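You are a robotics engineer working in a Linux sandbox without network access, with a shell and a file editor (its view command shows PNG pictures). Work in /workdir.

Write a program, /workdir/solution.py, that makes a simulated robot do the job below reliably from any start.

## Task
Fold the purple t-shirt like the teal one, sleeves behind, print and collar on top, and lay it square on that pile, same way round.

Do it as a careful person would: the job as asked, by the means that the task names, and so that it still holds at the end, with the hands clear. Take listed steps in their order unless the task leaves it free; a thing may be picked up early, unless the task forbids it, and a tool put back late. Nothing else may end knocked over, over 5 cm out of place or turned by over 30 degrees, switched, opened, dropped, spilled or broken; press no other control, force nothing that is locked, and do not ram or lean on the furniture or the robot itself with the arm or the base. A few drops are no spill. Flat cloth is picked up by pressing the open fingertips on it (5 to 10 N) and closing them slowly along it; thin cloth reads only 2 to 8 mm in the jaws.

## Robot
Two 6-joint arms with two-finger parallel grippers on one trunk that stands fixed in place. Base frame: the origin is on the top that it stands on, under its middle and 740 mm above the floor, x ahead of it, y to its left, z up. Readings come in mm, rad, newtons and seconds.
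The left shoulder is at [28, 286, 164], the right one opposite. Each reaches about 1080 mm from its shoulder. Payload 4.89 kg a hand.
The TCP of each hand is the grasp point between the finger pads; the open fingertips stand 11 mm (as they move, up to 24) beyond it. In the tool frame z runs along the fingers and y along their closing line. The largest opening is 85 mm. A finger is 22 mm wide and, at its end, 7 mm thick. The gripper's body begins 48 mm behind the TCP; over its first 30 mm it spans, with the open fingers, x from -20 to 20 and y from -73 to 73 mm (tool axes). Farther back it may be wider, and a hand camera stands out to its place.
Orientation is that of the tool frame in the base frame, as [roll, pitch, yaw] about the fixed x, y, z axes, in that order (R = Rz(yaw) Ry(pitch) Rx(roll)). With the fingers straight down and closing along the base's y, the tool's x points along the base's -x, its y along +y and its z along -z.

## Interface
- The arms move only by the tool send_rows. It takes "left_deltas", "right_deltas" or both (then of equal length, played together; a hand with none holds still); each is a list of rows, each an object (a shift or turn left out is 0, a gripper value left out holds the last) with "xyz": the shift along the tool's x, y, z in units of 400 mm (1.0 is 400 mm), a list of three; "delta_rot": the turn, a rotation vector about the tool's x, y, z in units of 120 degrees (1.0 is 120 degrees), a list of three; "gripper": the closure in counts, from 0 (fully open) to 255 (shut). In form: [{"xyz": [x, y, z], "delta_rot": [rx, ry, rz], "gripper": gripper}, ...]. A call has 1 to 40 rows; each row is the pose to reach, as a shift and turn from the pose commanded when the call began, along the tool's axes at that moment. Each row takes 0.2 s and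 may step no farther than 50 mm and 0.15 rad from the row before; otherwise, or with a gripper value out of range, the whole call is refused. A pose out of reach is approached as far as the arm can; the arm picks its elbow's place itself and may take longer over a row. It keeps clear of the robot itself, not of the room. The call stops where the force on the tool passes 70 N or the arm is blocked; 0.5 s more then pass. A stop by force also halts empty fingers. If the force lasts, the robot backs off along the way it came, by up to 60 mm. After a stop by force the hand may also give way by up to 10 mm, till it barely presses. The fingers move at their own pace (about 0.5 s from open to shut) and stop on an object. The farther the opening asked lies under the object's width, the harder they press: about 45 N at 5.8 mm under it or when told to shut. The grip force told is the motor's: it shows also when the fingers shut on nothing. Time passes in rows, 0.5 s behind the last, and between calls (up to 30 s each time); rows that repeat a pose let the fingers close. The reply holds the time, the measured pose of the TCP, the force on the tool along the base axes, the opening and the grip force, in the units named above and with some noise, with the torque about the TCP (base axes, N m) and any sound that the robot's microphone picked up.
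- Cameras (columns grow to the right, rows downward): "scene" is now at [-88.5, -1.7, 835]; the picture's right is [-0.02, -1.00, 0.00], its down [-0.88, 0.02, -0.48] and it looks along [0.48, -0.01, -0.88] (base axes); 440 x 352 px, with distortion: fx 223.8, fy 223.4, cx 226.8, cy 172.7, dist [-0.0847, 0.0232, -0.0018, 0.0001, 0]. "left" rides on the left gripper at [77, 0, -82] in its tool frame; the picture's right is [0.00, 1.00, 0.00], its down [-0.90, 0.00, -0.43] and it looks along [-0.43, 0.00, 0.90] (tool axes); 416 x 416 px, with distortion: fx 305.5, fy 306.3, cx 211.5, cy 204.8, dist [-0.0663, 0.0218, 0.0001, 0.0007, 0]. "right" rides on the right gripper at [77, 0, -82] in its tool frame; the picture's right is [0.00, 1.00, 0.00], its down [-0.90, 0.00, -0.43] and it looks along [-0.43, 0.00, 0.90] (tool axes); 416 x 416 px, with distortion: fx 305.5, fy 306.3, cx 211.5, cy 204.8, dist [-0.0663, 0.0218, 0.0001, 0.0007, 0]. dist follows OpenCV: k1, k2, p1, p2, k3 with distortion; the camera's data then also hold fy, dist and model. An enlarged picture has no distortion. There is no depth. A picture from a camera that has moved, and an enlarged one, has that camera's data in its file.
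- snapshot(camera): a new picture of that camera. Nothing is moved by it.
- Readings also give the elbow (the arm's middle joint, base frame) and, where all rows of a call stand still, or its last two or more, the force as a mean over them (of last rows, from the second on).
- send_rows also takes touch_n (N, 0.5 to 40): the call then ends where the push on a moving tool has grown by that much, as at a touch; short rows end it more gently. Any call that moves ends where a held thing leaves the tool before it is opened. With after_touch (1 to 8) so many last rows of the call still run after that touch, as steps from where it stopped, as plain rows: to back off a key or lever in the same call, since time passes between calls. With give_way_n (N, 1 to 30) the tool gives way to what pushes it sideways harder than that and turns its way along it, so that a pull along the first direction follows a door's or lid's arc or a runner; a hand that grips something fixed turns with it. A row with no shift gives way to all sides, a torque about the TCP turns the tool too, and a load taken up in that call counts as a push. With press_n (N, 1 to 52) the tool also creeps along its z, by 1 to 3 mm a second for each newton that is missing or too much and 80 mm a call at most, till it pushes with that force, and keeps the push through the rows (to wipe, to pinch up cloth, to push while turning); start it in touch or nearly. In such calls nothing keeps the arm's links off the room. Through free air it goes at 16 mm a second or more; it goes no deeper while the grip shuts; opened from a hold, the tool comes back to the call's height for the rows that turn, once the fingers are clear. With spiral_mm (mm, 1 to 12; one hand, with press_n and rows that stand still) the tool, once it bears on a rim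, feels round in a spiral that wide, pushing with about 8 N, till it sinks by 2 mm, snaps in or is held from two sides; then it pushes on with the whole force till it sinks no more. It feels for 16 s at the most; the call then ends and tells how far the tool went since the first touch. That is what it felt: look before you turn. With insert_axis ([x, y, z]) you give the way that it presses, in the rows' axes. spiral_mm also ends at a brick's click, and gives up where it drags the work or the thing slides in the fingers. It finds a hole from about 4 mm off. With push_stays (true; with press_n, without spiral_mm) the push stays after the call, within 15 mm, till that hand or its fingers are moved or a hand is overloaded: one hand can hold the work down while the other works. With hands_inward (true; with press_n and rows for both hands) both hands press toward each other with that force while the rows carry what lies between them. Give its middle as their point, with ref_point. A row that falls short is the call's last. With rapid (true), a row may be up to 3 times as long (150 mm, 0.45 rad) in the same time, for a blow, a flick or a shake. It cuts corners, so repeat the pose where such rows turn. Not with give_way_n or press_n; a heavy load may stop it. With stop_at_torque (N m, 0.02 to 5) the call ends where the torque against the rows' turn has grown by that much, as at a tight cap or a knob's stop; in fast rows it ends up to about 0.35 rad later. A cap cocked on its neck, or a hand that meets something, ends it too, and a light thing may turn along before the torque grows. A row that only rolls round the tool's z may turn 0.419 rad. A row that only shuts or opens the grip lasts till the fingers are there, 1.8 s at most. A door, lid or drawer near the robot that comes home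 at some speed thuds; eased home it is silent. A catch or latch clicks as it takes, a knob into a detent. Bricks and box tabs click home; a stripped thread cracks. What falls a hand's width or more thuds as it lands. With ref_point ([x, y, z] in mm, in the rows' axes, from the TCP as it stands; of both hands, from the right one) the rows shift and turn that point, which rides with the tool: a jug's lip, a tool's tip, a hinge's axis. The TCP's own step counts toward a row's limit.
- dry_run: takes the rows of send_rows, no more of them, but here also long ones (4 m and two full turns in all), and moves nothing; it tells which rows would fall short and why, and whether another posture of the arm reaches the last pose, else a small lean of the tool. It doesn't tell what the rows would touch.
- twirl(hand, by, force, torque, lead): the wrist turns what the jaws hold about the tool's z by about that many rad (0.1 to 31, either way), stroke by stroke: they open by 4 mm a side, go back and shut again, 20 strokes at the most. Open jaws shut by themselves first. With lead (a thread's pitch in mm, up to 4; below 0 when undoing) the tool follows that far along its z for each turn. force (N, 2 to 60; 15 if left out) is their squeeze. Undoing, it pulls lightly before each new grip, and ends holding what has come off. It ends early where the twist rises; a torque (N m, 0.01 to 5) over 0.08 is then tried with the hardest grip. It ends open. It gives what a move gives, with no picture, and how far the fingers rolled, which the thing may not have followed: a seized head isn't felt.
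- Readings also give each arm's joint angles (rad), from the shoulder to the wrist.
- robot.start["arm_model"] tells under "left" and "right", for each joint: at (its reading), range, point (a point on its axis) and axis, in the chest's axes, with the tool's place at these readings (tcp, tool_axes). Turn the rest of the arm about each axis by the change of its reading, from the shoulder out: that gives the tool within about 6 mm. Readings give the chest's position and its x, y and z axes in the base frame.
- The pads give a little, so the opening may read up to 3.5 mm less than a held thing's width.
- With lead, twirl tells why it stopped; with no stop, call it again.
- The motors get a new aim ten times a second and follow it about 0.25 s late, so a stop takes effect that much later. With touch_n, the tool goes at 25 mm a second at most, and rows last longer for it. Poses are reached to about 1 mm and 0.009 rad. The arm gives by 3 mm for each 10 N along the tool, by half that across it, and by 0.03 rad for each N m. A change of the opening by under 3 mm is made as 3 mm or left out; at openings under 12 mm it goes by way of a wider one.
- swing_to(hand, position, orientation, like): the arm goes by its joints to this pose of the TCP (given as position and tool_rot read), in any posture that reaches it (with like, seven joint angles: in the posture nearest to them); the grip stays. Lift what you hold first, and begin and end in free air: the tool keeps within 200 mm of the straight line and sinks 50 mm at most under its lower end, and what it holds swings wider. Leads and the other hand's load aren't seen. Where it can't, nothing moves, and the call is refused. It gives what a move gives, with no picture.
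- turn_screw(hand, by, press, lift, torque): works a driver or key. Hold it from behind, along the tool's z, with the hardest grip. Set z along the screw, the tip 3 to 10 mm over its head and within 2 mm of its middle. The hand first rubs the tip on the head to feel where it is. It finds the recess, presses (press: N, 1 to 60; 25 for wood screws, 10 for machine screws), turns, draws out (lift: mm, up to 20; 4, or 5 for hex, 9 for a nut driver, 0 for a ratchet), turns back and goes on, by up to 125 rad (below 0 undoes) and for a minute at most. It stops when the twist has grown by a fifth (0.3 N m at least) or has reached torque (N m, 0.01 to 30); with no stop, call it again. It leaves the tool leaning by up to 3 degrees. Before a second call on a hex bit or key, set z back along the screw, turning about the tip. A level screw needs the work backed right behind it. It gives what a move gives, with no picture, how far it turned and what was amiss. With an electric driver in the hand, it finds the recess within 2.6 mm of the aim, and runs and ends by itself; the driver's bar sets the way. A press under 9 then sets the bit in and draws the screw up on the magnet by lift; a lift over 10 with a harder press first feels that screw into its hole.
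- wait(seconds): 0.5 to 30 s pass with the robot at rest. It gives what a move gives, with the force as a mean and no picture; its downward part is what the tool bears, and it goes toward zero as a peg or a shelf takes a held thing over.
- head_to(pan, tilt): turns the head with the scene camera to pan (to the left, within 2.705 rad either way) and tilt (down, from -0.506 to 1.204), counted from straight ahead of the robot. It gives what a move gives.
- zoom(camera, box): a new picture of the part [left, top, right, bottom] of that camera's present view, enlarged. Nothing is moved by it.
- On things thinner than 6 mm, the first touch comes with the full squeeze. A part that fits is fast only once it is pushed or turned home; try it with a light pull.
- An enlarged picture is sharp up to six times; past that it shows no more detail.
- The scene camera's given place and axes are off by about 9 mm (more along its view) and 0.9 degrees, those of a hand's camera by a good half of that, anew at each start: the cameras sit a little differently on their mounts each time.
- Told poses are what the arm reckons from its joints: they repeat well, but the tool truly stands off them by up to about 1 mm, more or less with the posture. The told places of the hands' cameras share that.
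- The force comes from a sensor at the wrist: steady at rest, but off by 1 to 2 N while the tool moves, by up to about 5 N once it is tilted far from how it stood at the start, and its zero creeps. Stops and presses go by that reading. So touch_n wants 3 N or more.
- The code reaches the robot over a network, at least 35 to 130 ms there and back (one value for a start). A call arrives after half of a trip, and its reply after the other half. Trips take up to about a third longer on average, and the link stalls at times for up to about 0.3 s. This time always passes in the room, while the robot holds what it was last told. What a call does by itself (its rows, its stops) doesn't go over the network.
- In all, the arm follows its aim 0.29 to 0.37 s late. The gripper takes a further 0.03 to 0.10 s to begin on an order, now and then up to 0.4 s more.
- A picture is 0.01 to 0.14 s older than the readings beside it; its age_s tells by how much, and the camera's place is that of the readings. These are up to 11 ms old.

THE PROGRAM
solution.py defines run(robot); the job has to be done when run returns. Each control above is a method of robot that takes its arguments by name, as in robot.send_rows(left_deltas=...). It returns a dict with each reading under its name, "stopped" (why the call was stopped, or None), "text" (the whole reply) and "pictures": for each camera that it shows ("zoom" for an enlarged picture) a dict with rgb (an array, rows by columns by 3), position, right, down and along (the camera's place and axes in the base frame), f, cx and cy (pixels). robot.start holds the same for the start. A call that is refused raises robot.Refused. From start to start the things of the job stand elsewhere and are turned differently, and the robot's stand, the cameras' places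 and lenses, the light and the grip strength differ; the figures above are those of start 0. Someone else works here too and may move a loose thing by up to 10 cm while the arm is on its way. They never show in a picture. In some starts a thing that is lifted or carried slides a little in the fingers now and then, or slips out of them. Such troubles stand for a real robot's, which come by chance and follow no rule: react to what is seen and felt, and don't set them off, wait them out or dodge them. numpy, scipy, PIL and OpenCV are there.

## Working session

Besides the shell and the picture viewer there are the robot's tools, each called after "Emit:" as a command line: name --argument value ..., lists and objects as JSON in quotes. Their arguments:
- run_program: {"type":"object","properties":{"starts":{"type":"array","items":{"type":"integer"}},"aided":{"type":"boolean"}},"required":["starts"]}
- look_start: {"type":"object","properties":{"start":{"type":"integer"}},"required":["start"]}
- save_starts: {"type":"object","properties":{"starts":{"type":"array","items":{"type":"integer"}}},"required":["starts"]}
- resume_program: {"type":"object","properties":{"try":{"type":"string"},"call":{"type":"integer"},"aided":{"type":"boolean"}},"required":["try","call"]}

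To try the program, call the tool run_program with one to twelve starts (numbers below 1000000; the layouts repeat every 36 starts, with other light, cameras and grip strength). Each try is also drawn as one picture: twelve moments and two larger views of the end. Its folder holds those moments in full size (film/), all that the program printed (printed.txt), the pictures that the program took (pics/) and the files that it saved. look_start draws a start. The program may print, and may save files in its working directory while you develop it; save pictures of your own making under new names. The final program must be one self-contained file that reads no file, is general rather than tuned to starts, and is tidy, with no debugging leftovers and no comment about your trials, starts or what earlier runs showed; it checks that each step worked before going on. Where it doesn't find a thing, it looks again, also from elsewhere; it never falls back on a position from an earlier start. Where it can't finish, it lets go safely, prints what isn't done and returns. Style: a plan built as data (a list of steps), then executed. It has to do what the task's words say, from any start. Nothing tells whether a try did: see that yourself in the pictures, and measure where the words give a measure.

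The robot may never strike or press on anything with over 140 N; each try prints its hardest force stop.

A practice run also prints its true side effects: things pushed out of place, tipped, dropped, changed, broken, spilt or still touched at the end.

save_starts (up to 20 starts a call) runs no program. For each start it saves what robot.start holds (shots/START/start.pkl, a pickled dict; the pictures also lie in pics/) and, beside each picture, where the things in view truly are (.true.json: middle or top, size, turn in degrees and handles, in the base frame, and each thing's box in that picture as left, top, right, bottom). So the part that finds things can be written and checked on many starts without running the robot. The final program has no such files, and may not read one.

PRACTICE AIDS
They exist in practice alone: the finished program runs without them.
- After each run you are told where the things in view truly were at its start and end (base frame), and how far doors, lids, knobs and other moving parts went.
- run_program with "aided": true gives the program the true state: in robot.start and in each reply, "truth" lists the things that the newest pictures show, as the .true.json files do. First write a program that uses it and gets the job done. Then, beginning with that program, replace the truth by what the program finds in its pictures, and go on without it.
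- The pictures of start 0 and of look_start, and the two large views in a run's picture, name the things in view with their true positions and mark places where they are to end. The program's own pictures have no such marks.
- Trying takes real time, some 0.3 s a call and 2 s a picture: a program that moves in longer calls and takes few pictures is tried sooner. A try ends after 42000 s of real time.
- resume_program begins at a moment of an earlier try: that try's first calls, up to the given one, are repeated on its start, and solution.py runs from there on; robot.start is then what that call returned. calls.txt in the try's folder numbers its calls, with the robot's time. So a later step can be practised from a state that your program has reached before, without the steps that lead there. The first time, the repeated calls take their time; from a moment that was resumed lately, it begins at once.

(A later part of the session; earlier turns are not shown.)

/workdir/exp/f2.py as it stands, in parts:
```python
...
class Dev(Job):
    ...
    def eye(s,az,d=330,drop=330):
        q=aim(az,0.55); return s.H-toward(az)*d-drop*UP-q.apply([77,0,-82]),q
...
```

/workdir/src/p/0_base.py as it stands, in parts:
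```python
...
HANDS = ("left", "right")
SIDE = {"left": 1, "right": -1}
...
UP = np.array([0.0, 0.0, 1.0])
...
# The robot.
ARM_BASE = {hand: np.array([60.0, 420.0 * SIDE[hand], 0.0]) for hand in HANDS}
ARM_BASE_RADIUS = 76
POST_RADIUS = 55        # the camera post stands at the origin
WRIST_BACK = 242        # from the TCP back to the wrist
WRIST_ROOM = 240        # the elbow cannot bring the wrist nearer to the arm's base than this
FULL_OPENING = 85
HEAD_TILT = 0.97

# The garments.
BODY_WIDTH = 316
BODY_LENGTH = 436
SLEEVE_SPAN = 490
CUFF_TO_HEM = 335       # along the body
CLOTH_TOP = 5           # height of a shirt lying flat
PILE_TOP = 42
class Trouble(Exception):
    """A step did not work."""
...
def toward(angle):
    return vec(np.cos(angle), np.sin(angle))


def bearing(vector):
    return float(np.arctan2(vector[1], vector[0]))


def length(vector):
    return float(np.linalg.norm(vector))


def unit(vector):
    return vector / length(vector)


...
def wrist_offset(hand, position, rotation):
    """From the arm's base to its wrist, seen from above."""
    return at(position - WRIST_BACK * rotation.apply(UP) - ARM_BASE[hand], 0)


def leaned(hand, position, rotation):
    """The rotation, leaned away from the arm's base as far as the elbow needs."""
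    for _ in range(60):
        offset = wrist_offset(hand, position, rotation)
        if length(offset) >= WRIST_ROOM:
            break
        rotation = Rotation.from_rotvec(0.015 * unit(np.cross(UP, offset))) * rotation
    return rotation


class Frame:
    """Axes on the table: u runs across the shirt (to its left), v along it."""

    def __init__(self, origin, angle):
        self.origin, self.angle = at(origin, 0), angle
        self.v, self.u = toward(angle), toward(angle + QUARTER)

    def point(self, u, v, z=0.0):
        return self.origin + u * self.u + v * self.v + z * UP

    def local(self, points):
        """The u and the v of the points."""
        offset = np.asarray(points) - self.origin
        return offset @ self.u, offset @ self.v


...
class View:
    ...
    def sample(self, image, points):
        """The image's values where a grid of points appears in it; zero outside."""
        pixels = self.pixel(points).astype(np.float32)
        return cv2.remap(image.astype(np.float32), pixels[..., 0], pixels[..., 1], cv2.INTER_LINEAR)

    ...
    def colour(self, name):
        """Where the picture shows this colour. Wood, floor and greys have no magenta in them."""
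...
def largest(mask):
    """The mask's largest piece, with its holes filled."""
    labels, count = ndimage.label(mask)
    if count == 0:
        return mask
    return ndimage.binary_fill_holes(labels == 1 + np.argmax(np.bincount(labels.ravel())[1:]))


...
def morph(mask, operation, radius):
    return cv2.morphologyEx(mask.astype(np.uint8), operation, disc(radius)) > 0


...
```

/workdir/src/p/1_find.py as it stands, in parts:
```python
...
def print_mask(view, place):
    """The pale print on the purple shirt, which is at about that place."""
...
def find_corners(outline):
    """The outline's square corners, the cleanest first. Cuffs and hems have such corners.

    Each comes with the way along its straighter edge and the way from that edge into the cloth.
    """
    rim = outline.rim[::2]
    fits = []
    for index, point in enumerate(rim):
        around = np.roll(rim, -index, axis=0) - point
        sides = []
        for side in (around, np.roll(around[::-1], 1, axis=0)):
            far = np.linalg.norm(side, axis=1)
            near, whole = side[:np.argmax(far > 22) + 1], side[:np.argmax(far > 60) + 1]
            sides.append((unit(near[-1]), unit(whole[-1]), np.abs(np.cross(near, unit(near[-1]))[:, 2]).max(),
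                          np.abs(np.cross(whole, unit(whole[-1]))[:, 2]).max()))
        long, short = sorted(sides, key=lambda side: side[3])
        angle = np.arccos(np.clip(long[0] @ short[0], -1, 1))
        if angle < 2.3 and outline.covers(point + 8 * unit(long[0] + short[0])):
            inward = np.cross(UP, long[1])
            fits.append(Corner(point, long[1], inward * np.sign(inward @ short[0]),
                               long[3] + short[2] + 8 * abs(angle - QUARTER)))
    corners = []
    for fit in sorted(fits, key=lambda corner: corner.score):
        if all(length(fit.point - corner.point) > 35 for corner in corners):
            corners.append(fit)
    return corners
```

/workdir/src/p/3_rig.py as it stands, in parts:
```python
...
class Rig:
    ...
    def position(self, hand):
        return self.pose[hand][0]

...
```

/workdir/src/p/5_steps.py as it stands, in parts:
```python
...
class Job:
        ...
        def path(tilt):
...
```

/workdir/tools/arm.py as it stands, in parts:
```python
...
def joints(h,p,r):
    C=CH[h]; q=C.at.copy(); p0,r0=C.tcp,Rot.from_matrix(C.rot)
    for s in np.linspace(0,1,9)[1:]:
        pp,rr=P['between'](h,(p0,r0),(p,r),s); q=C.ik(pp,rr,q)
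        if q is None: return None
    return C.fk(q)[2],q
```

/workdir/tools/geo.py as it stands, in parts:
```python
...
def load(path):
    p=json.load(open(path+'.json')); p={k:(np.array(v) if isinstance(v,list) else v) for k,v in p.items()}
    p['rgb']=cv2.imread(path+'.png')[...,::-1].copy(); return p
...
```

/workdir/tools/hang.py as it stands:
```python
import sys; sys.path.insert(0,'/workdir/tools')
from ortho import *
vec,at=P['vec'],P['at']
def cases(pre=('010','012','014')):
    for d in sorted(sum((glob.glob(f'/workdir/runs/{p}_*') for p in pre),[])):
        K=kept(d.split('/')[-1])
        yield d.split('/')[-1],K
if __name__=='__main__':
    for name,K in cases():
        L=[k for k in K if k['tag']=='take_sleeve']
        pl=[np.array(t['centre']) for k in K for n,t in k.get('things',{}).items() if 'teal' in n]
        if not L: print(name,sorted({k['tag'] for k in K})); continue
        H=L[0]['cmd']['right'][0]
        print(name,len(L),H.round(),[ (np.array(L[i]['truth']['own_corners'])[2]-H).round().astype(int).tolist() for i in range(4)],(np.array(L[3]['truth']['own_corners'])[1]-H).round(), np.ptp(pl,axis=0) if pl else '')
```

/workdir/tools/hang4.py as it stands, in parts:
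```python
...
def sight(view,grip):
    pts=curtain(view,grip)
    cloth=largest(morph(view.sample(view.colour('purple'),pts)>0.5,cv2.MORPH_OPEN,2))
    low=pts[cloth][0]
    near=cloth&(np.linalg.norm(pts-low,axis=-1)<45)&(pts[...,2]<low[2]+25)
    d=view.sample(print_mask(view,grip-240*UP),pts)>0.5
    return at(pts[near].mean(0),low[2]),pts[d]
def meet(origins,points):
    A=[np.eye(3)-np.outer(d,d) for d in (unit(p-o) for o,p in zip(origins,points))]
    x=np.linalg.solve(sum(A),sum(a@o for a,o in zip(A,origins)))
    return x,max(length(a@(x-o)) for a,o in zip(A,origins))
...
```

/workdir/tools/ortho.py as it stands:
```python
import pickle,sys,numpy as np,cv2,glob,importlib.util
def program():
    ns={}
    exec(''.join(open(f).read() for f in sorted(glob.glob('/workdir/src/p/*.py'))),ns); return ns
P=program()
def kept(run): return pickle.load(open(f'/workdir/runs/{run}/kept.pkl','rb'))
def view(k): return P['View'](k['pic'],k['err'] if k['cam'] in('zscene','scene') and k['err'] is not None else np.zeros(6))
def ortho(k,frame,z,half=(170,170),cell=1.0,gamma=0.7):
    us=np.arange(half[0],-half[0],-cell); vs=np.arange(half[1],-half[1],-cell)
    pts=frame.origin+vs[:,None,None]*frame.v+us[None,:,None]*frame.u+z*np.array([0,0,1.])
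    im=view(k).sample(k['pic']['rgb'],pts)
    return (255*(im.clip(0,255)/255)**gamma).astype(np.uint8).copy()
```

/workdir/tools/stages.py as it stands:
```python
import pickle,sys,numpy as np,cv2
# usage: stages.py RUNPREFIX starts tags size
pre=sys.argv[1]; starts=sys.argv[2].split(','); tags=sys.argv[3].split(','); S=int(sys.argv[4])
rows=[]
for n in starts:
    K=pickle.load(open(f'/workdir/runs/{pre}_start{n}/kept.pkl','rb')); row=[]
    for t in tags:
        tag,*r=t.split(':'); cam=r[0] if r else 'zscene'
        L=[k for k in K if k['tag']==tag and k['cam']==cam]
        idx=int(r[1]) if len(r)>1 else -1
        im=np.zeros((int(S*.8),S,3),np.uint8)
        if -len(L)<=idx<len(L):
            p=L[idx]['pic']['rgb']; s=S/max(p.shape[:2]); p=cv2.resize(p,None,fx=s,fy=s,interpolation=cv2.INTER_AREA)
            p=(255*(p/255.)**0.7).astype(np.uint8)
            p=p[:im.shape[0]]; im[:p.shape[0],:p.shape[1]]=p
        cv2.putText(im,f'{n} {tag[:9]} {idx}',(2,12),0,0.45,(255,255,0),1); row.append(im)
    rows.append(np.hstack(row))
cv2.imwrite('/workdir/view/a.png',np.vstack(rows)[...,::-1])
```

View /workdir/view/b.png

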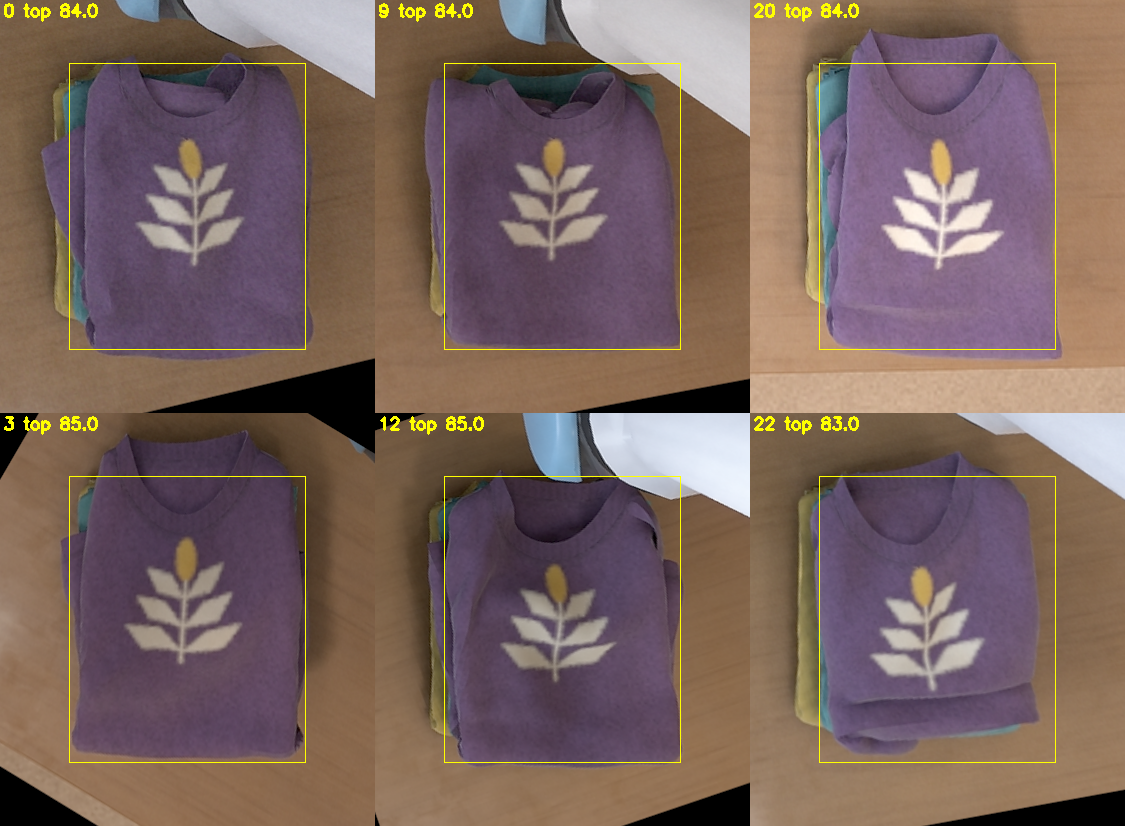

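```bash
cd /workdir; python3 tools/stages.py 014 0,20,3,12,22 turn_over,fold_left,fold_right,fold_hem,stack:zscene:1 340; python3 tools/stages.py 014 0,20,3,12 turn_over,fold_left,fold_right,fold_hem,stack:zscene:1 340
```

```text
(no output)
```

View /workdir/view/a.png

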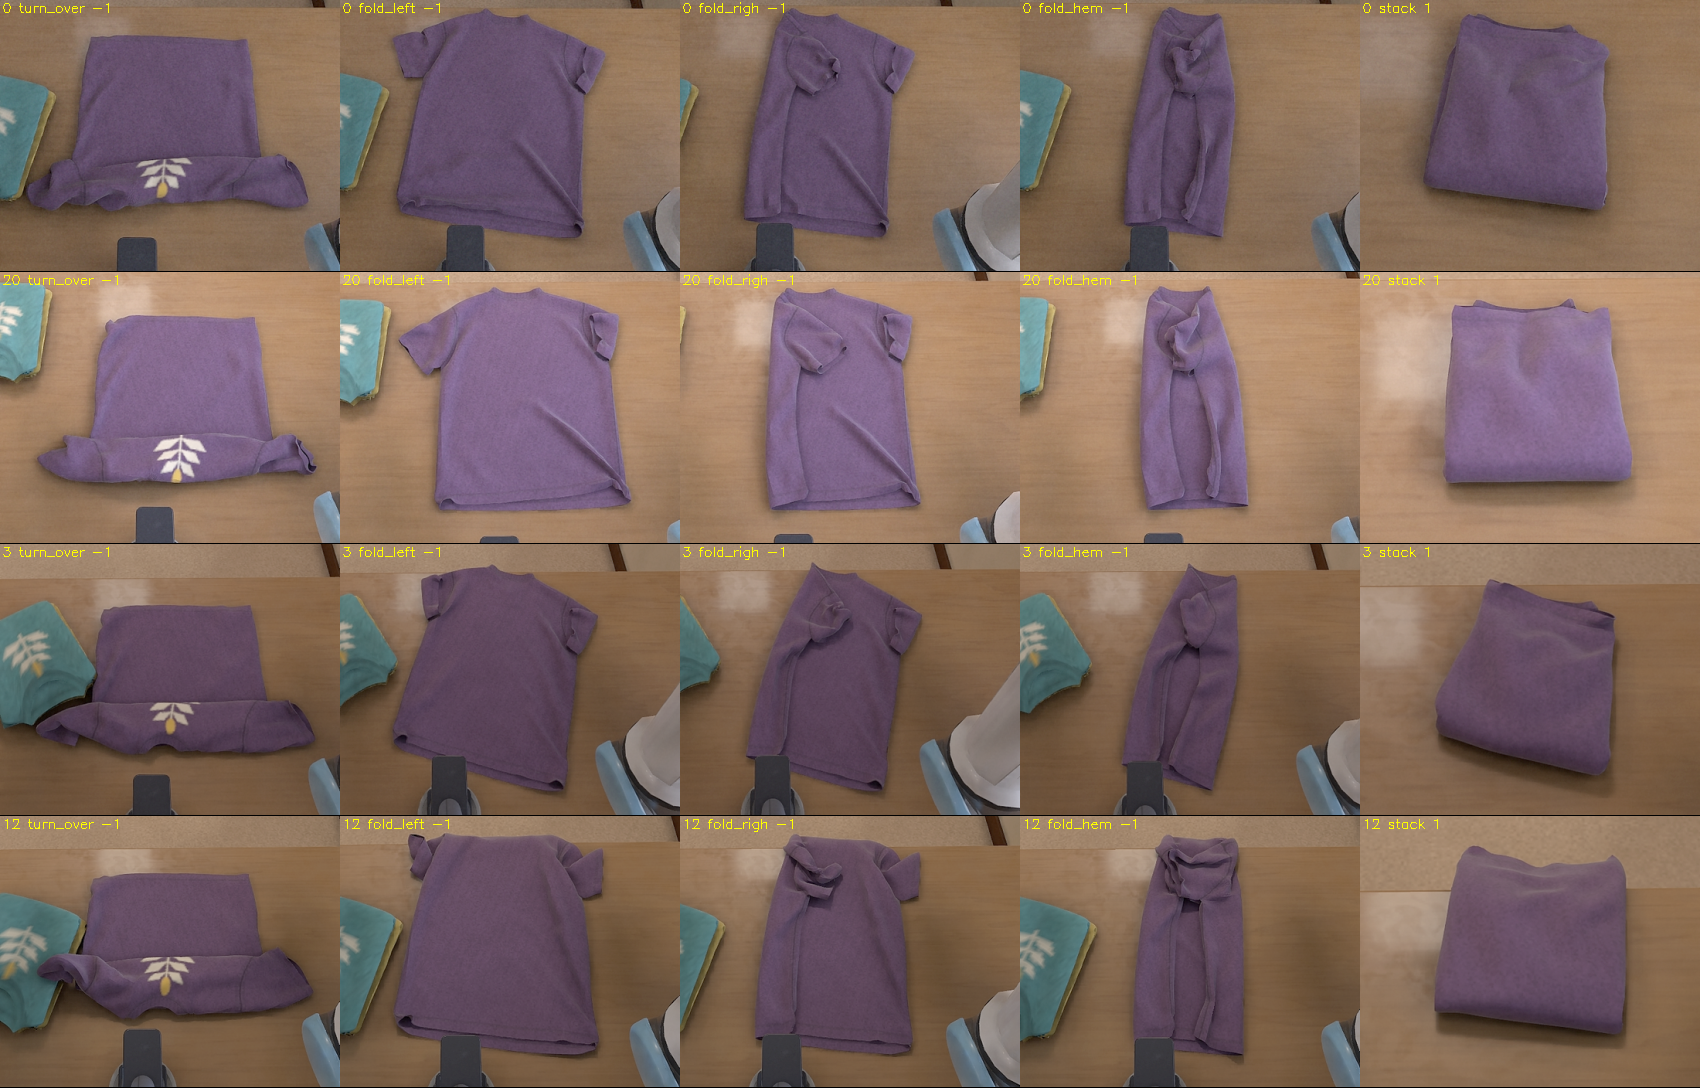

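```bash
cd /workdir; python3 tools/stages.py 014 22,11,15,29 turn3:zscene:1,turn3:zscene:2,left3,right3,stack:zscene:1 340; for n in 22 11 15 29 2; do echo == $n; cat runs/014_start$n/printed.txt | head -3; grep -c dry runs/014_start$n/log.txt;  grep -v dry runs/014_start$n/log.txt | sed -n '/turn3/,$p' | cut -c1-130 | head -24; done
```

```text
== 22
50
turn3 send_rows 11  t 45.5 real 372  l[560, 170, 380] w50.4 r[561, -170, 380] w50.0
turn3 send_rows 9  t 48.3 real 377  l[474, 54, 28] w36.4 r[452, -216, 28] w36.0
turn3 send_rows 6 P t 51.2 real 411  l[474, 53, 26] w2.0 r[452, -215, 26] w2.8
turn3 send_rows 18  t 55.5 real 461  l[564, 83, 466] w2.0 r[563, -196, 467] w2.8
turn3 send_rows 15  t 59.1 real 498  l[203, 82, 198] w2.0 r[201, -197, 196] w2.8
collar at 432.0
turn3 send_rows 12  t 62.3 real 538  l[477, 83, 41] w2.0 r[476, -194, 42] w2.8
turn3 send_rows 4  t 64.0 real 553  l[504, 83, 126] w23.9 r[503, -194, 126] w23.9
left3 send_rows 7  t 66.1 real 554  l[560, 170, 380] w23.9 r[560, -168, 381] w23.9
side3 195.0 163.5
hem v 412.0
left3 send_rows 10  t 70.7 real 568  l[346, 135, 38] w33.6 r[470, 95, 32] w32.1
left3 send_rows 6 P t 75.1 real 630  l[344, 134, 37] w2.0 r[470, 95, 28] w2.4
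left3 send_rows 8  t 77.4 real 661  l[345, -70, 41] w2.0 r[468, -18, 39] w2.4
left3 send_rows 4  t 78.9 real 675  l[345, -96, 126] w23.9 r[468, -45, 123] w24.4
right3 send_rows 10  t 81.5 real 678  l[562, 170, 377] w23.9 r[560, -169, 380] w24.4
side3 195.0 136.5
hem v 404.5
right3 send_rows 12  t 86.6 real 691  l[472, -178, 30] w32.1 r[350, -225, 28] w32.3
right3 send_rows 6 P t 89.4 real 727  l[470, -178, 28] w3.6 r[350, -225, 26] w2.4
right3 send_rows 8  t 91.6 real 758  l[466, -67, 39] w3.6 r[351, -14, 50] w2.4
right3 send_rows 4  t 93.1 real 775  l[466, -41, 122] w24.4 r[350, 12, 135] w24.4
stack send_rows 9  t 95.6 real 777  l[560, 170, 380] w24.4 r[560, -170, 380] w24.4
stack send_rows 11  t 98.8 real 786  l[287, 18, 36] w56.4 r[292, -114, 36] w56.4
== 11
left3 Trouble('the fingers shut on nothing')
19
turn3 send_rows 11  t 52.2 real 487  l[560, 170, 379] w49.6 r[560, -170, 377] w50.4
turn3 send_rows 9  t 55.0 real 493  l[447, 75, 28] w35.7 r[450, -197, 25] w36.3
turn3 send_rows 6 P t 62.3 real 582  l[448, 75, 26] w3.6 r[451, -197, 26] w2.7
turn3 send_rows 18  t 66.6 real 630  l[566, 83, 466] w3.6 r[564, -196, 466] w2.3
turn3 send_rows 15  t 70.3 real 669  l[201, 82, 199] w3.6 r[202, -196, 199] w2.3
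collar at 421.5
turn3 send_rows 11  t 73.3 real 701  l[465, 83, 40] w3.1 r[465, -197, 40] w2.3
turn3 send_rows 4  t 75.4 real 719  l[491, 83, 125] w24.4 r[491, -197, 125] w23.5
left3 send_rows 7  t 77.5 real 720  l[560, 170, 380] w24.4 r[560, -170, 381] w23.5
side3 186.0 171.0
hem v 412.0
left3 send_rows 11  t 82.2 real 732  l[341, 133, 29] w32.3 r[469, 100, 32] w31.5
left3 send_rows 6 P t 89.4 real 841  l[342, 133, 29] w3.1 r[466, 100, 27] w0.0
Traceback (most recent call last):
  File "solution.py", line 903, in run
    spy.tag=name; getattr(job,name)(); spy.save()
                  ~~~~~~~~~~~~~~~~~^^
  File "solution.py", line 892, in left3
    def left3(s): s.side3('left',True)
                  ~~~~~~~^^^^^^^^^^^^^
  File "solution.py", line 891, in side3
    s.carry_over({hand:sleeve,OTHER[hand]:corner},32)
    ~~~~~~~~~~~~^^^^^^^^^^^^^^^^^^^^^^^^^^^^^^^^^^^^^
  File "solution.py", line 741, in carry_over
== 15
right3 Trouble('a move fell short (out of reach)')
225
turn3 send_rows 11  t 48.6 real 407  l[559, 170, 380] w50.6 r[560, -168, 379] w49.9
turn3 send_rows 10  t 52.8 real 422  l[335, 67, 29] w36.5 r[327, -205, 28] w35.8
turn3 send_rows 6 P t 60.3 real 525  l[335, 66, 26] w6.1 r[327, -205, 27] w2.9
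turn3 send_rows 17  t 64.4 real 571  l[421, 50, 466] w2.9 r[419, -230, 467] w2.9
turn3 send_rows 13  t 67.7 real 605  l[84, 50, 211] w2.9 r[86, -225, 212] w2.9
collar at 431.5
turn3 send_rows 11  t 71.8 real 655  l[329, 51, 40] w2.9 r[330, -230, 38] w2.9
turn3 send_rows 4  t 73.7 real 669  l[356, 51, 125] w24.0 r[357, -230, 123] w24.0
left3 send_rows 8  t 76.0 real 671  l[559, 170, 381] w24.0 r[561, -170, 379] w24.0
side3 197.5 155.5
hem v 415.0
left3 send_rows 12  t 84.6 real 692  l[201, 94, 30] w32.0 r[332, 51, 29] w32.0
left3 send_rows 6 P t 87.5 real 734  l[203, 93, 29] w3.8 r[332, 52, 28] w2.9
left3 send_rows 8  t 90.0 real 774  l[202, -112, 41] w3.8 r[328, -60, 40] w2.6
left3 send_rows 4  t 91.6 real 792  l[202, -138, 125] w24.0 r[328, -86, 124] w23.7
right3 send_rows 12  t 94.7 real 798  l[561, 170, 380] w24.0 r[559, -170, 378] w23.7
side3 199.0 146.0
hem v 403.0
right3 send_rows 13  t 121.5 real 866  l[329, -222, 32] w32.0 r[216, -283, 28] w31.7
right3 send_rows 6 P t 124.4 real 896  l[325, -223, 28] w2.6 r[216, -283, 28] w2.6
right3 send_rows 8  t 126.8 real 921  l[327, -121, 39] w2.6 r[217, -66, 68] w2.6
Traceback (most recent call last):
  File "solution.py", line 903, in run
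    spy.tag=name; getattr(job,name)(); spy.save()
== 29
turn3 Trouble('a move fell short (stopped in row 13 (right hand): the arm was blocked (forearm on something outside); the commanded pose is now the measured one)')
0
turn3 send_rows 11  t 52.0 real 481  l[560, 170, 380] w49.7 r[561, -171, 380] w50.4
turn3 send_rows 10  t 55.1 real 488  l[319, 68, 28] w35.6 r[315, -207, 28] w36.4
turn3 send_rows 6 P t 58.0 real 525  l[319, 68, 27] w3.6 r[316, -207, 26] w2.5
turn3 send_rows 18  t 62.3 real 576  l[419, 52, 466] w3.2 r[418, -229, 467] w2.5
turn3 send_rows 13  t 65.5 real 614 stopped in row 13 (right hand): the arm was blocked (forearm on something outside); the comman
Traceback (most recent call last):
  File "solution.py", line 903, in run
    spy.tag=name; getattr(job,name)(); spy.save()
                  ~~~~~~~~~~~~~~~~~^^
  File "solution.py", line 874, in turn3
    hold,across=s.lift_by_hem([(480,445),(400,410),(310,350),(240,280),(low+20,215),(low,np.sqrt(190**2-(208-low)**2)+8)])
                ~~~~~~~~~~~~~^^^^^^^^^^^^^^^^^^^^^^^^^^^^^^^^^^^^^^^^^^^^^^^^^^^^^^^^^^^^^^^^^^^^^^^^^^^^^^^^^^^^^^^^^^^^^
  File "solution.py", line 729, in lift_by_hem
    hold.follow(laying[1:], step=40)
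    ~~~~~~~~~~~^^^^^^^^^^^^^^^^^^^^^
  File "solution.py", line 547, in follow
    self.rig.move(*self.waypoints(path), **options)
    ~~~~~~~~~~~~~^^^^^^^^^^^^^^^^^^^^^^^^^^^^^^^^^^
  File "solution.py", line 452, in move
    self.send(rows + rows[-1:] * rest, [opening])
    ~~~~~~~~~^^^^^^^^^^^^^^^^^^^^^^^^^^^^^^^^^^^^
  File "solution.py", line 448, in send
    raise Trouble(f"a move fell short ({self.reply['stopped'] or 'out of reach'})")
<run_path>.Trouble: a move fell short (stopped in row 13 (right hand): the arm was blocked (forearm on something outside); the com
== 2
turn3 Trouble('a move fell short (stopped in row 15 (right hand): the arm was blocked (forearm on something outside); the commanded pose is now the measured one)')
0
turn3 send_rows 11  t 51.2 real 501  l[560, 170, 379] w50.4 r[560, -171, 378] w50.4
turn3 send_rows 10  t 54.3 real 508  l[371, 74, 28] w36.5 r[366, -197, 26] w36.5
turn3 send_rows 6 P t 61.8 real 615  l[372, 74, 27] w2.4 r[366, -196, 26] w7.7
turn3 send_rows 18  t 66.0 real 659  l[468, 49, 466] w2.4 r[464, -228, 467] w2.9
turn3 send_rows 15  t 69.8 real 690 stopped in row 15 (right hand): the arm was blocked (forearm on something outside); the comman
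Traceback (most recent call last):
  File "solution.py", line 903, in run
    spy.tag=name; getattr(job,name)(); spy.save()
                  ~~~~~~~~~~~~~~~~~^^
  File "solution.py", line 874, in turn3
    hold,across=s.lift_by_hem([(480,445),(400,410),(310,350),(240,280),(low+20,215),(low,np.sqrt(190**2-(208-low)**2)+8)])
                ~~~~~~~~~~~~~^^^^^^^^^^^^^^^^^^^^^^^^^^^^^^^^^^^^^^^^^^^^^^^^^^^^^^^^^^^^^^^^^^^^^^^^^^^^^^^^^^^^^^^^^^^^^
  File "solution.py", line 729, in lift_by_hem
    hold.follow(laying[1:], step=40)
    ~~~~~~~~~~~^^^^^^^^^^^^^^^^^^^^^
  File "solution.py", line 547, in follow
    self.rig.move(*self.waypoints(path), **options)
    ~~~~~~~~~~~~~^^^^^^^^^^^^^^^^^^^^^^^^^^^^^^^^^^
  File "solution.py", line 452, in move
    self.send(rows + rows[-1:] * rest, [opening])
    ~~~~~~~~~^^^^^^^^^^^^^^^^^^^^^^^^^^^^^^^^^^^^
  File "solution.py", line 448, in send
    raise Trouble(f"a move fell short ({self.reply['stopped'] or 'out of reach'})")
<run_path>.Trouble: a move fell short (stopped in row 15 (right hand): the arm was blocked (forearm on something outside); the com
```

View /workdir/view/a.png

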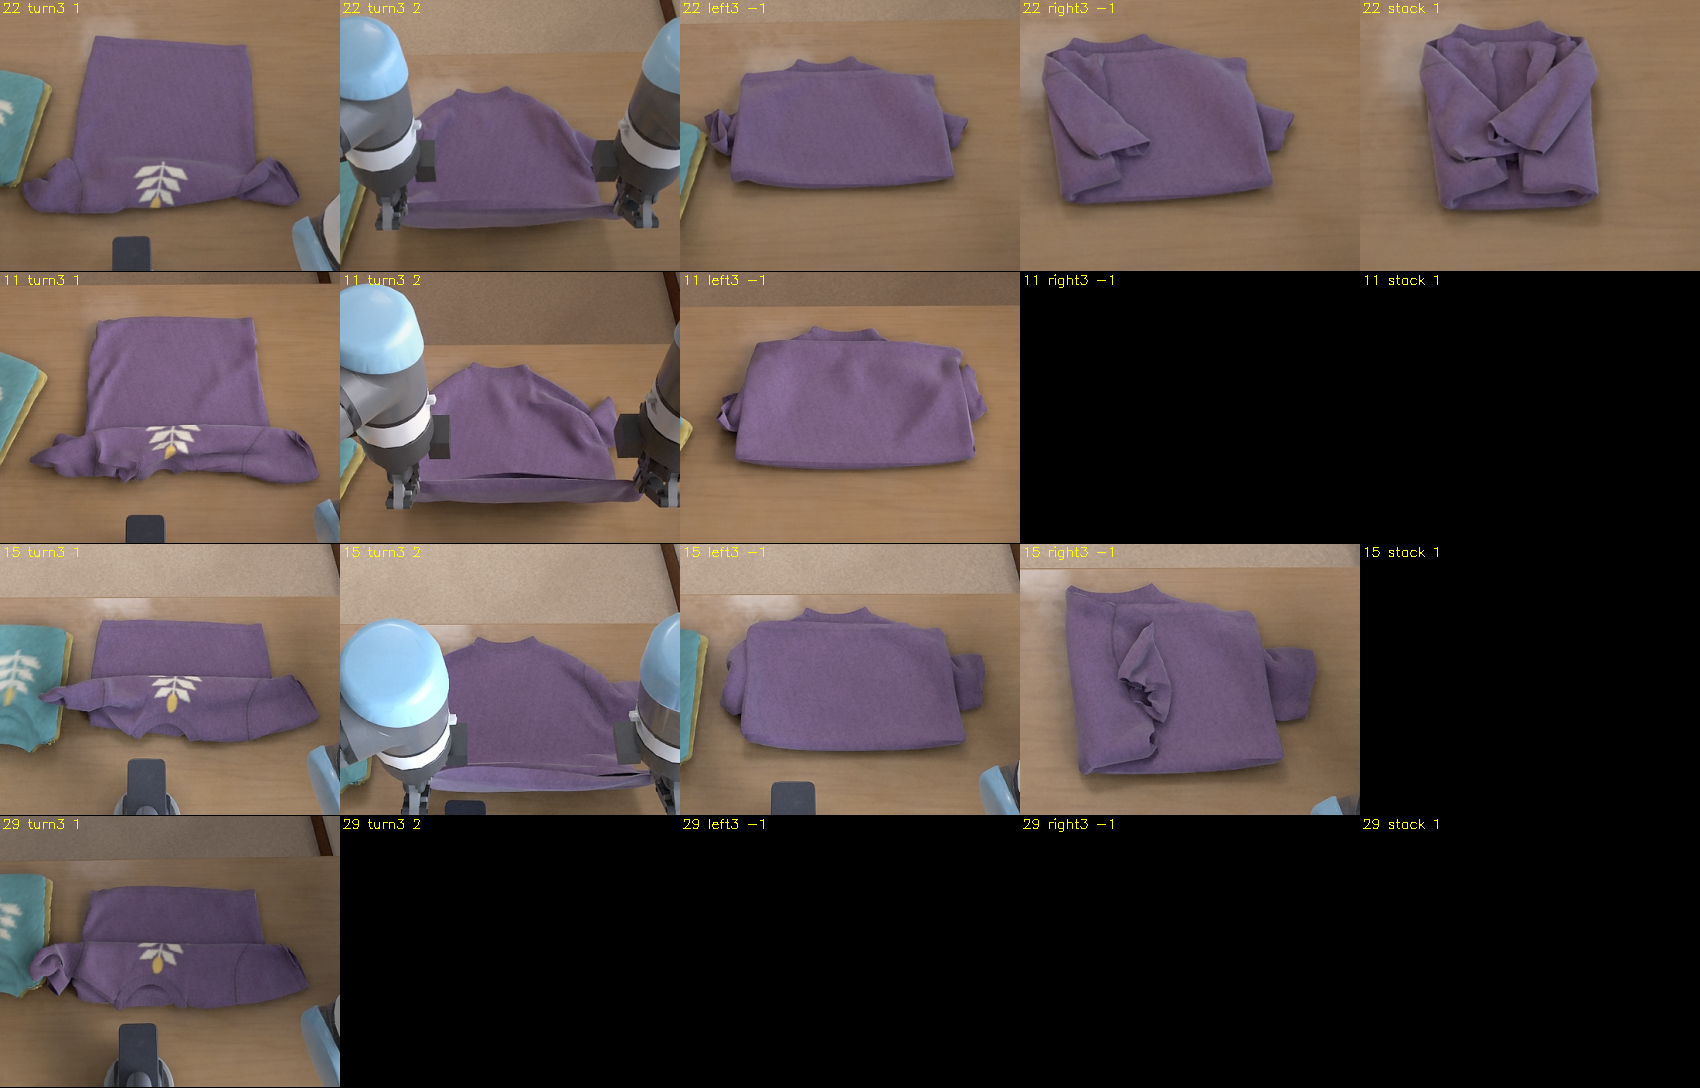

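```bash
cd /workdir; cat tools/arm.py; python3 - <<'E'
import pickle
s=pickle.load(open('/workdir/shots/0/start.pkl','rb'))
import pprint; pprint.pprint(s['arm_model']['right'],width=200)
E
```

```text
import sys,pickle,os; sys.path.insert(0,'/workdir/tools')
from ortho import *
from scipy.spatial.transform import Rotation as Rot
D={}; _c=os.getcwd(); os.makedirs('/tmp/mk',exist_ok=True); os.chdir('/tmp/mk'); exec(open('/workdir/src/dev.py').read(),D); os.chdir(_c)
S0=pickle.load(open('/workdir/shots/0/start.pkl','rb'))
CH={h:D['Chain'](S0['arm_model'][h],np.array([0,0,164.])) for h in('left','right')}
def joints(h,p,r):
    C=CH[h]; q=C.at.copy(); p0,r0=C.tcp,Rot.from_matrix(C.rot)
    for s in np.linspace(0,1,9)[1:]:
        pp,rr=P['between'](h,(p0,r0),(p,r),s); q=C.ik(pp,rr,q)
        if q is None: return None
    return C.fk(q)[2],q
{'at': [0.05829, -0.10943, 0.0, 1.69018, 1.58074, 1.56905, 0.05969],
 'axis': [[0.0, 0.0, 1.0], [-0.0583, 0.9983, 0.0], [0.0, 0.0, 0.0], [-0.0583, 0.9983, 0.0], [0.0583, -0.9983, 0.0], [-0.9983, -0.0583, 0.0001], [-0.0002, 0.0017, -1.0]],
 'point': [[60.0, -420.0, 0.0], [52.0, -282.2, 0.0], [52.0, -282.2, 0.0], [13.2, -415.7, 422.5], [404.6, -392.9, 418.6], [397.2, -266.1, 418.6], [497.0, -260.1, 318.6]],
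 'range': [[-2.96706, 2.96706], [-1.65806, 1.95477], [0.0, 0.0], [0.03491, 2.86234], [-1.15192, 4.76475], [-2.96706, 2.96706], [-3.05433, 3.05433]],
 'slides': [False, False, False, False, False, False, False],
 'tcp': [496.9, -259.8, 176.5],
 'tool_axes': [[-1.0, 0.0014, 0.0002], [0.0014, 1.0, 0.0017], [-0.0002, 0.0017, -1.0]]}
```

```bash
cd /workdir; cp -r src/p src/p_old1; python3 - <<'E'
s=open('src/p/0_base.py').read()
s=s.replace('''ARM_BASE = {hand: np.array([60.0, 420.0 * SIDE[hand], 0.0]) for hand in HANDS}
ARM_BASE_RADIUS = 76
POST_RADIUS = 55        # the camera post stands at the origin
WRIST_BACK = 242        # from the TCP back to the wrist
WRIST_ROOM = 240        # the elbow cannot bring the wrist nearer to the arm's base than this
FULL_OPENING = 85
''','''ARM_BASE = {hand: np.array([60.0, 420.0 * SIDE[hand], 0.0]) for hand in HANDS}
POST_RADIUS = 55        # the camera post stands at the origin
SHOULDER_HEIGHT = 164
UPPER_ARM = 425
FOREARM = 392
WRIST_ASIDE = 134       # from the arm's plane to the wrist
WRIST_LINK = 100        # from the forearm's end to the wrist, in that plane
WRIST_BACK = 242        # from the TCP back to the wrist
WRIST_ROOM = 240        # the arm cannot bring its wrist nearer to its base than this
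ELBOW_ROOM = 545        # an elbow stays within this y, for there may be a wall beside the table
FINGERTIPS = 24         # beyond the TCP
HAND_CAMERA = (77, 0, -82)
FULL_OPENING = 85
''')
a=s.index('def leaned'); b=s.index('class Frame')
s=s[:a]+'''def elbow(hand, position, rotation):
    """Where the elbow stands, seen from above."""
    fingers, offset = rotation.apply(UP), wrist_offset(hand, position, rotation)
    ahead = toward(bearing(offset) + SIDE[hand] * np.arcsin(WRIST_ASIDE / length(offset)))
    pitch = np.arctan2(fingers @ ahead, -fingers[2])
    out = offset @ ahead - WRIST_LINK * np.cos(pitch)
    up = position[2] - WRIST_BACK * fingers[2] - WRIST_LINK * np.sin(pitch) - SHOULDER_HEIGHT
    reach = np.hypot(out, up)
    bend = np.arccos(np.clip((UPPER_ARM ** 2 + reach ** 2 - FOREARM ** 2) / (2 * UPPER_ARM * reach), -1, 1))
    return ARM_BASE[hand] + UPPER_ARM * np.cos(np.arctan2(up, out) + bend) * ahead


def leaned(hand, position, rotation):
    """The rotation, leaned as far as the wrist and the elbow need."""
    for _ in range(60):
        way = wrist_offset(hand, position, rotation)
        if length(way) >= WRIST_ROOM:
            if abs(elbow(hand, position, rotation)[1]) <= ELBOW_ROOM:
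                break
            way = unit(way) + vec(1.5, 0)
        rotation = Rotation.from_rotvec(0.015 * unit(np.cross(UP, way))) * rotation
    return rotation


'''+s[b:]
open('src/p/0_base.py','w').write(s)
E
cat > /tmp/t.py <<'E'
import sys; sys.path.insert(0,'/workdir/tools')
from arm import *
vec,aim=P['vec'],P['aim']
for h,p,r in (('right',vec(118,-228,230),aim(0)),('right',vec(93,-171,28),aim(0)),('right',vec(50,-190,28),aim(1.5)),('right',vec(180,-234,78),aim(.4)),('left',vec(133,110,28),aim(0)),('left',vec(127,351,294),aim(-1.5)),('left',vec(290,160,313),aim(-1.6,.55)),('right',vec(216,-283,28),aim(0)),('right',vec(290,-60,620),aim(.4)),('left',vec(110,200,460),aim(-1.5))):
    l=P['leaned'](h,p,r); J=joints(h,p,l)
    print(h,p,'lean',round((l*r.inv()).magnitude(),2),P['elbow'](h,p,l).round(),J and J[0][2].round())
E
python3 /tmp/t.py
```

```text
right [ 118. -228.  230.] lean 0.46 [-114. -545.    0.] [-118. -539.  531.]
right [  93. -171.   28.] lean 0.0 [ -35. -535.    0.] [ -40. -530.  562.]
right [  50. -190.   28.] lean 0.18 [ -27. -543.    0.] [ -32. -539.  562.]
right [ 180. -234.   78.] lean 0.09 [-161. -517.    0.] [-164. -511.  514.]
left [133. 110.  28.] lean 0.0 [ 34. 453.   0.] [ 29. 448. 587.]
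left [127. 351. 294.] lean 0.64 [-206.  477.    0.] [-208.  470.  490.]
left [290. 160. 313.] lean 0.0 [-197.  322.    0.] [-195.  315.  488.]
right [ 216. -283.   28.] lean 0.13 [-126. -444.    0.] [-127. -437.  545.]
right [290. -60. 620.] lean 0.0 [  79. -404.    0.] [  75. -399.  588.]
left [110. 200. 460.] lean 0.3 [-90. 544.   0.] [-94. 539. 542.]
```

```bash
cd /workdir; python3 - <<'E'
s=open('src/p/1_find.py').read()
s=s.replace('''    return corners

''','''    return corners

''')
s=s.rstrip('\n')+'''


def rank_corners(sightings):
    """The first sighting's corners, the cleanest in all sightings first. A raised one shifts between them."""
    def score(corner):
        return sum(min([14] + [other.score for other in corners if length(other.point - corner.point) < 18])
                   for corners in sightings)

    return sorted(sightings[0], key=score)
'''
open('src/p/1_find.py','w').write(s)
s=open('src/p/2_shape.py').read()
s=s.rstrip('\n')+'''


# ---------------------------------------------------------------- the hanging shirt

Sight = namedtuple("Sight", "origin lowest print_area print_height")
PLAIN_PRINT = 700  # square millimetres of print that show where it faces the camera


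def sight_hanging(view, centre, half_width, half_height):
    """The cloth's lowest corner and its print, as seen on an upright plane through centre."""
    across = unit(np.cross(UP, centre - view.origin))
    plane = (centre + np.arange(-half_height, half_height, 1.5)[:, None, None] * UP
             + np.arange(-half_width, half_width, 1.5)[None, :, None] * across)
    cloth = largest(morph(view.sample(view.colour("purple"), plane) > 0.5, cv2.MORPH_OPEN, 2))
    if not cloth.any():
        raise Trouble("the hanging shirt is not in sight")
    points = plane[cloth]
    corner = points[(np.linalg.norm(points - points[0], axis=1) < 45) & (points[:, 2] < points[0, 2] + 25)]
    design = plane[view.sample(print_mask(view, centre), plane) > 0.5]
    return Sight(view.origin, at(corner.mean(0), points[0, 2]), len(design) * 1.5 ** 2,
                 design[:, 2].mean() if len(design) else np.nan)


def triangulate(sights):
    """Where the lines of sight to the lowest corner meet."""
    rays = [unit(sight.lowest - sight.origin) for sight in sights]
    across = [np.eye(3) - np.outer(ray, ray) for ray in rays]
    return np.linalg.solve(sum(across), sum(matrix @ sight.origin for matrix, sight in zip(across, sights)))
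'''
open('src/p/2_shape.py','w').write(s)
E
cat > tools/hang5.py <<'E'
import sys; sys.path.insert(0,'/workdir/tools')
from hang import *
globals().update({k:v for k,v in P.items() if not k.startswith('__')})
for name,K in cases(('012','014')):
    L=[k for k in K if k['tag']=='take_sleeve']; H=L[0]['cmd']['right'][0]; C=np.array(L[4]['truth']['own_corners'])
    S=[sight_hanging(view(k),H-350*UP,200,250) for k in L[:3]]
    F=[s for s in S if s.print_area>700]
    if len(F)<2: print(name,'spin'); continue
    t=triangulate(F); c=sight_hanging(view(L[4]),t+10*UP,30,50); t2=triangulate(F+[c,c])
    print(name,len(F),(t-C[2]).round(),(t2-C[2]).round(),(c.lowest-C[2]).round(),[round(s.print_height-H[2]) for s in F])
E
python3 tools/hang5.py
```

```text
012_start0 3 [19. -4. -9.] [ 15.  -8. -11.] [ 11.  -5. -10.] [-206, -204, -205]
012_start1 3 [ 18.  -1. -10.] [ 12.  -6. -11.] [ 5. -4. -8.] [-201, -222, -221]
012_start10 3 [17.  1. -1.] [10. -6. -4.] [ 4. -2. -4.] [-204, -201, -221]
012_start11 3 [21.  3. -9.] [ 16.  -2. -10.] [12. -0. -8.] [-207, -204, -203]
012_start14 2 [ -6. -11. -18.] [  0.  -1. -10.] [ -7. -10.  -8.] [-197, -197]
012_start20 3 [24. -4. -3.] [ 19. -11.  -7.] [14. -7. -7.] [-205, -204, -206]
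012_start22 3 [16. -1.  1.] [10. -8. -4.] [ 5. -2. -5.] [-205, -205, -206]
012_start23 2 [ -3. -14.  -5.] [ -5. -14.  -7.] [ -5. -12.  -8.] [-200, -196]
012_start4 3 [ 9.  1. -4.] [ 4. -4. -6.] [-1. -2. -5.] [-201, -222, -219]
012_start5 spin
012_start8 3 [ 11.  -7. -13.] [  9.  -8. -13.] [  7.  -8. -11.] [-213, -216, -214]
012_start9 2 [36. 30. -1.] [ 30.  12. -13.] [ 24.  24. -14.] [-217, -185]
014_start0 3 [23. -3. -8.] [ 18.  -8. -10.] [12. -6. -9.] [-208, -206, -207]
014_start1 2 [27. 31.  4.] [20. 10. -8.] [12. 24. -9.] [-206, -200]
014_start11 3 [ -0. -20. -24.] [  8.  -7. -13.] [ 12. -17.  -9.] [-210, -211, -228]
014_start12 2 [23. 10.  1.] [18. -1. -4.] [13.  6. -3.] [-215, -214]
014_start15 spin
014_start2 spin
014_start20 2 [29. 23.  6.] [24.  4. -6.] [18. 18. -8.] [-213, -214]
014_start22 2 [ -1. -12.  -3.] [ -3. -14.  -5.] [ -3. -11.  -6.] [-198, -200]
014_start29 3 [ 18.   6. -12.] [ 10.  -0. -13.] [ 3.  1. -9.] [-205, -209, -205]
014_start3 3 [23.  5.  4.] [17. -2.  0.] [12.  1.  1.] [-202, -219, -213]
014_start5 3 [ 5. -5. -7.] [ 3. -4. -5.] [-0. -4. -4.] [-200, -201, -218]
014_start9 2 [ -7. -19. -22.] [ -2. -11. -16.] [ -9. -17. -15.] [-205, -202]
```

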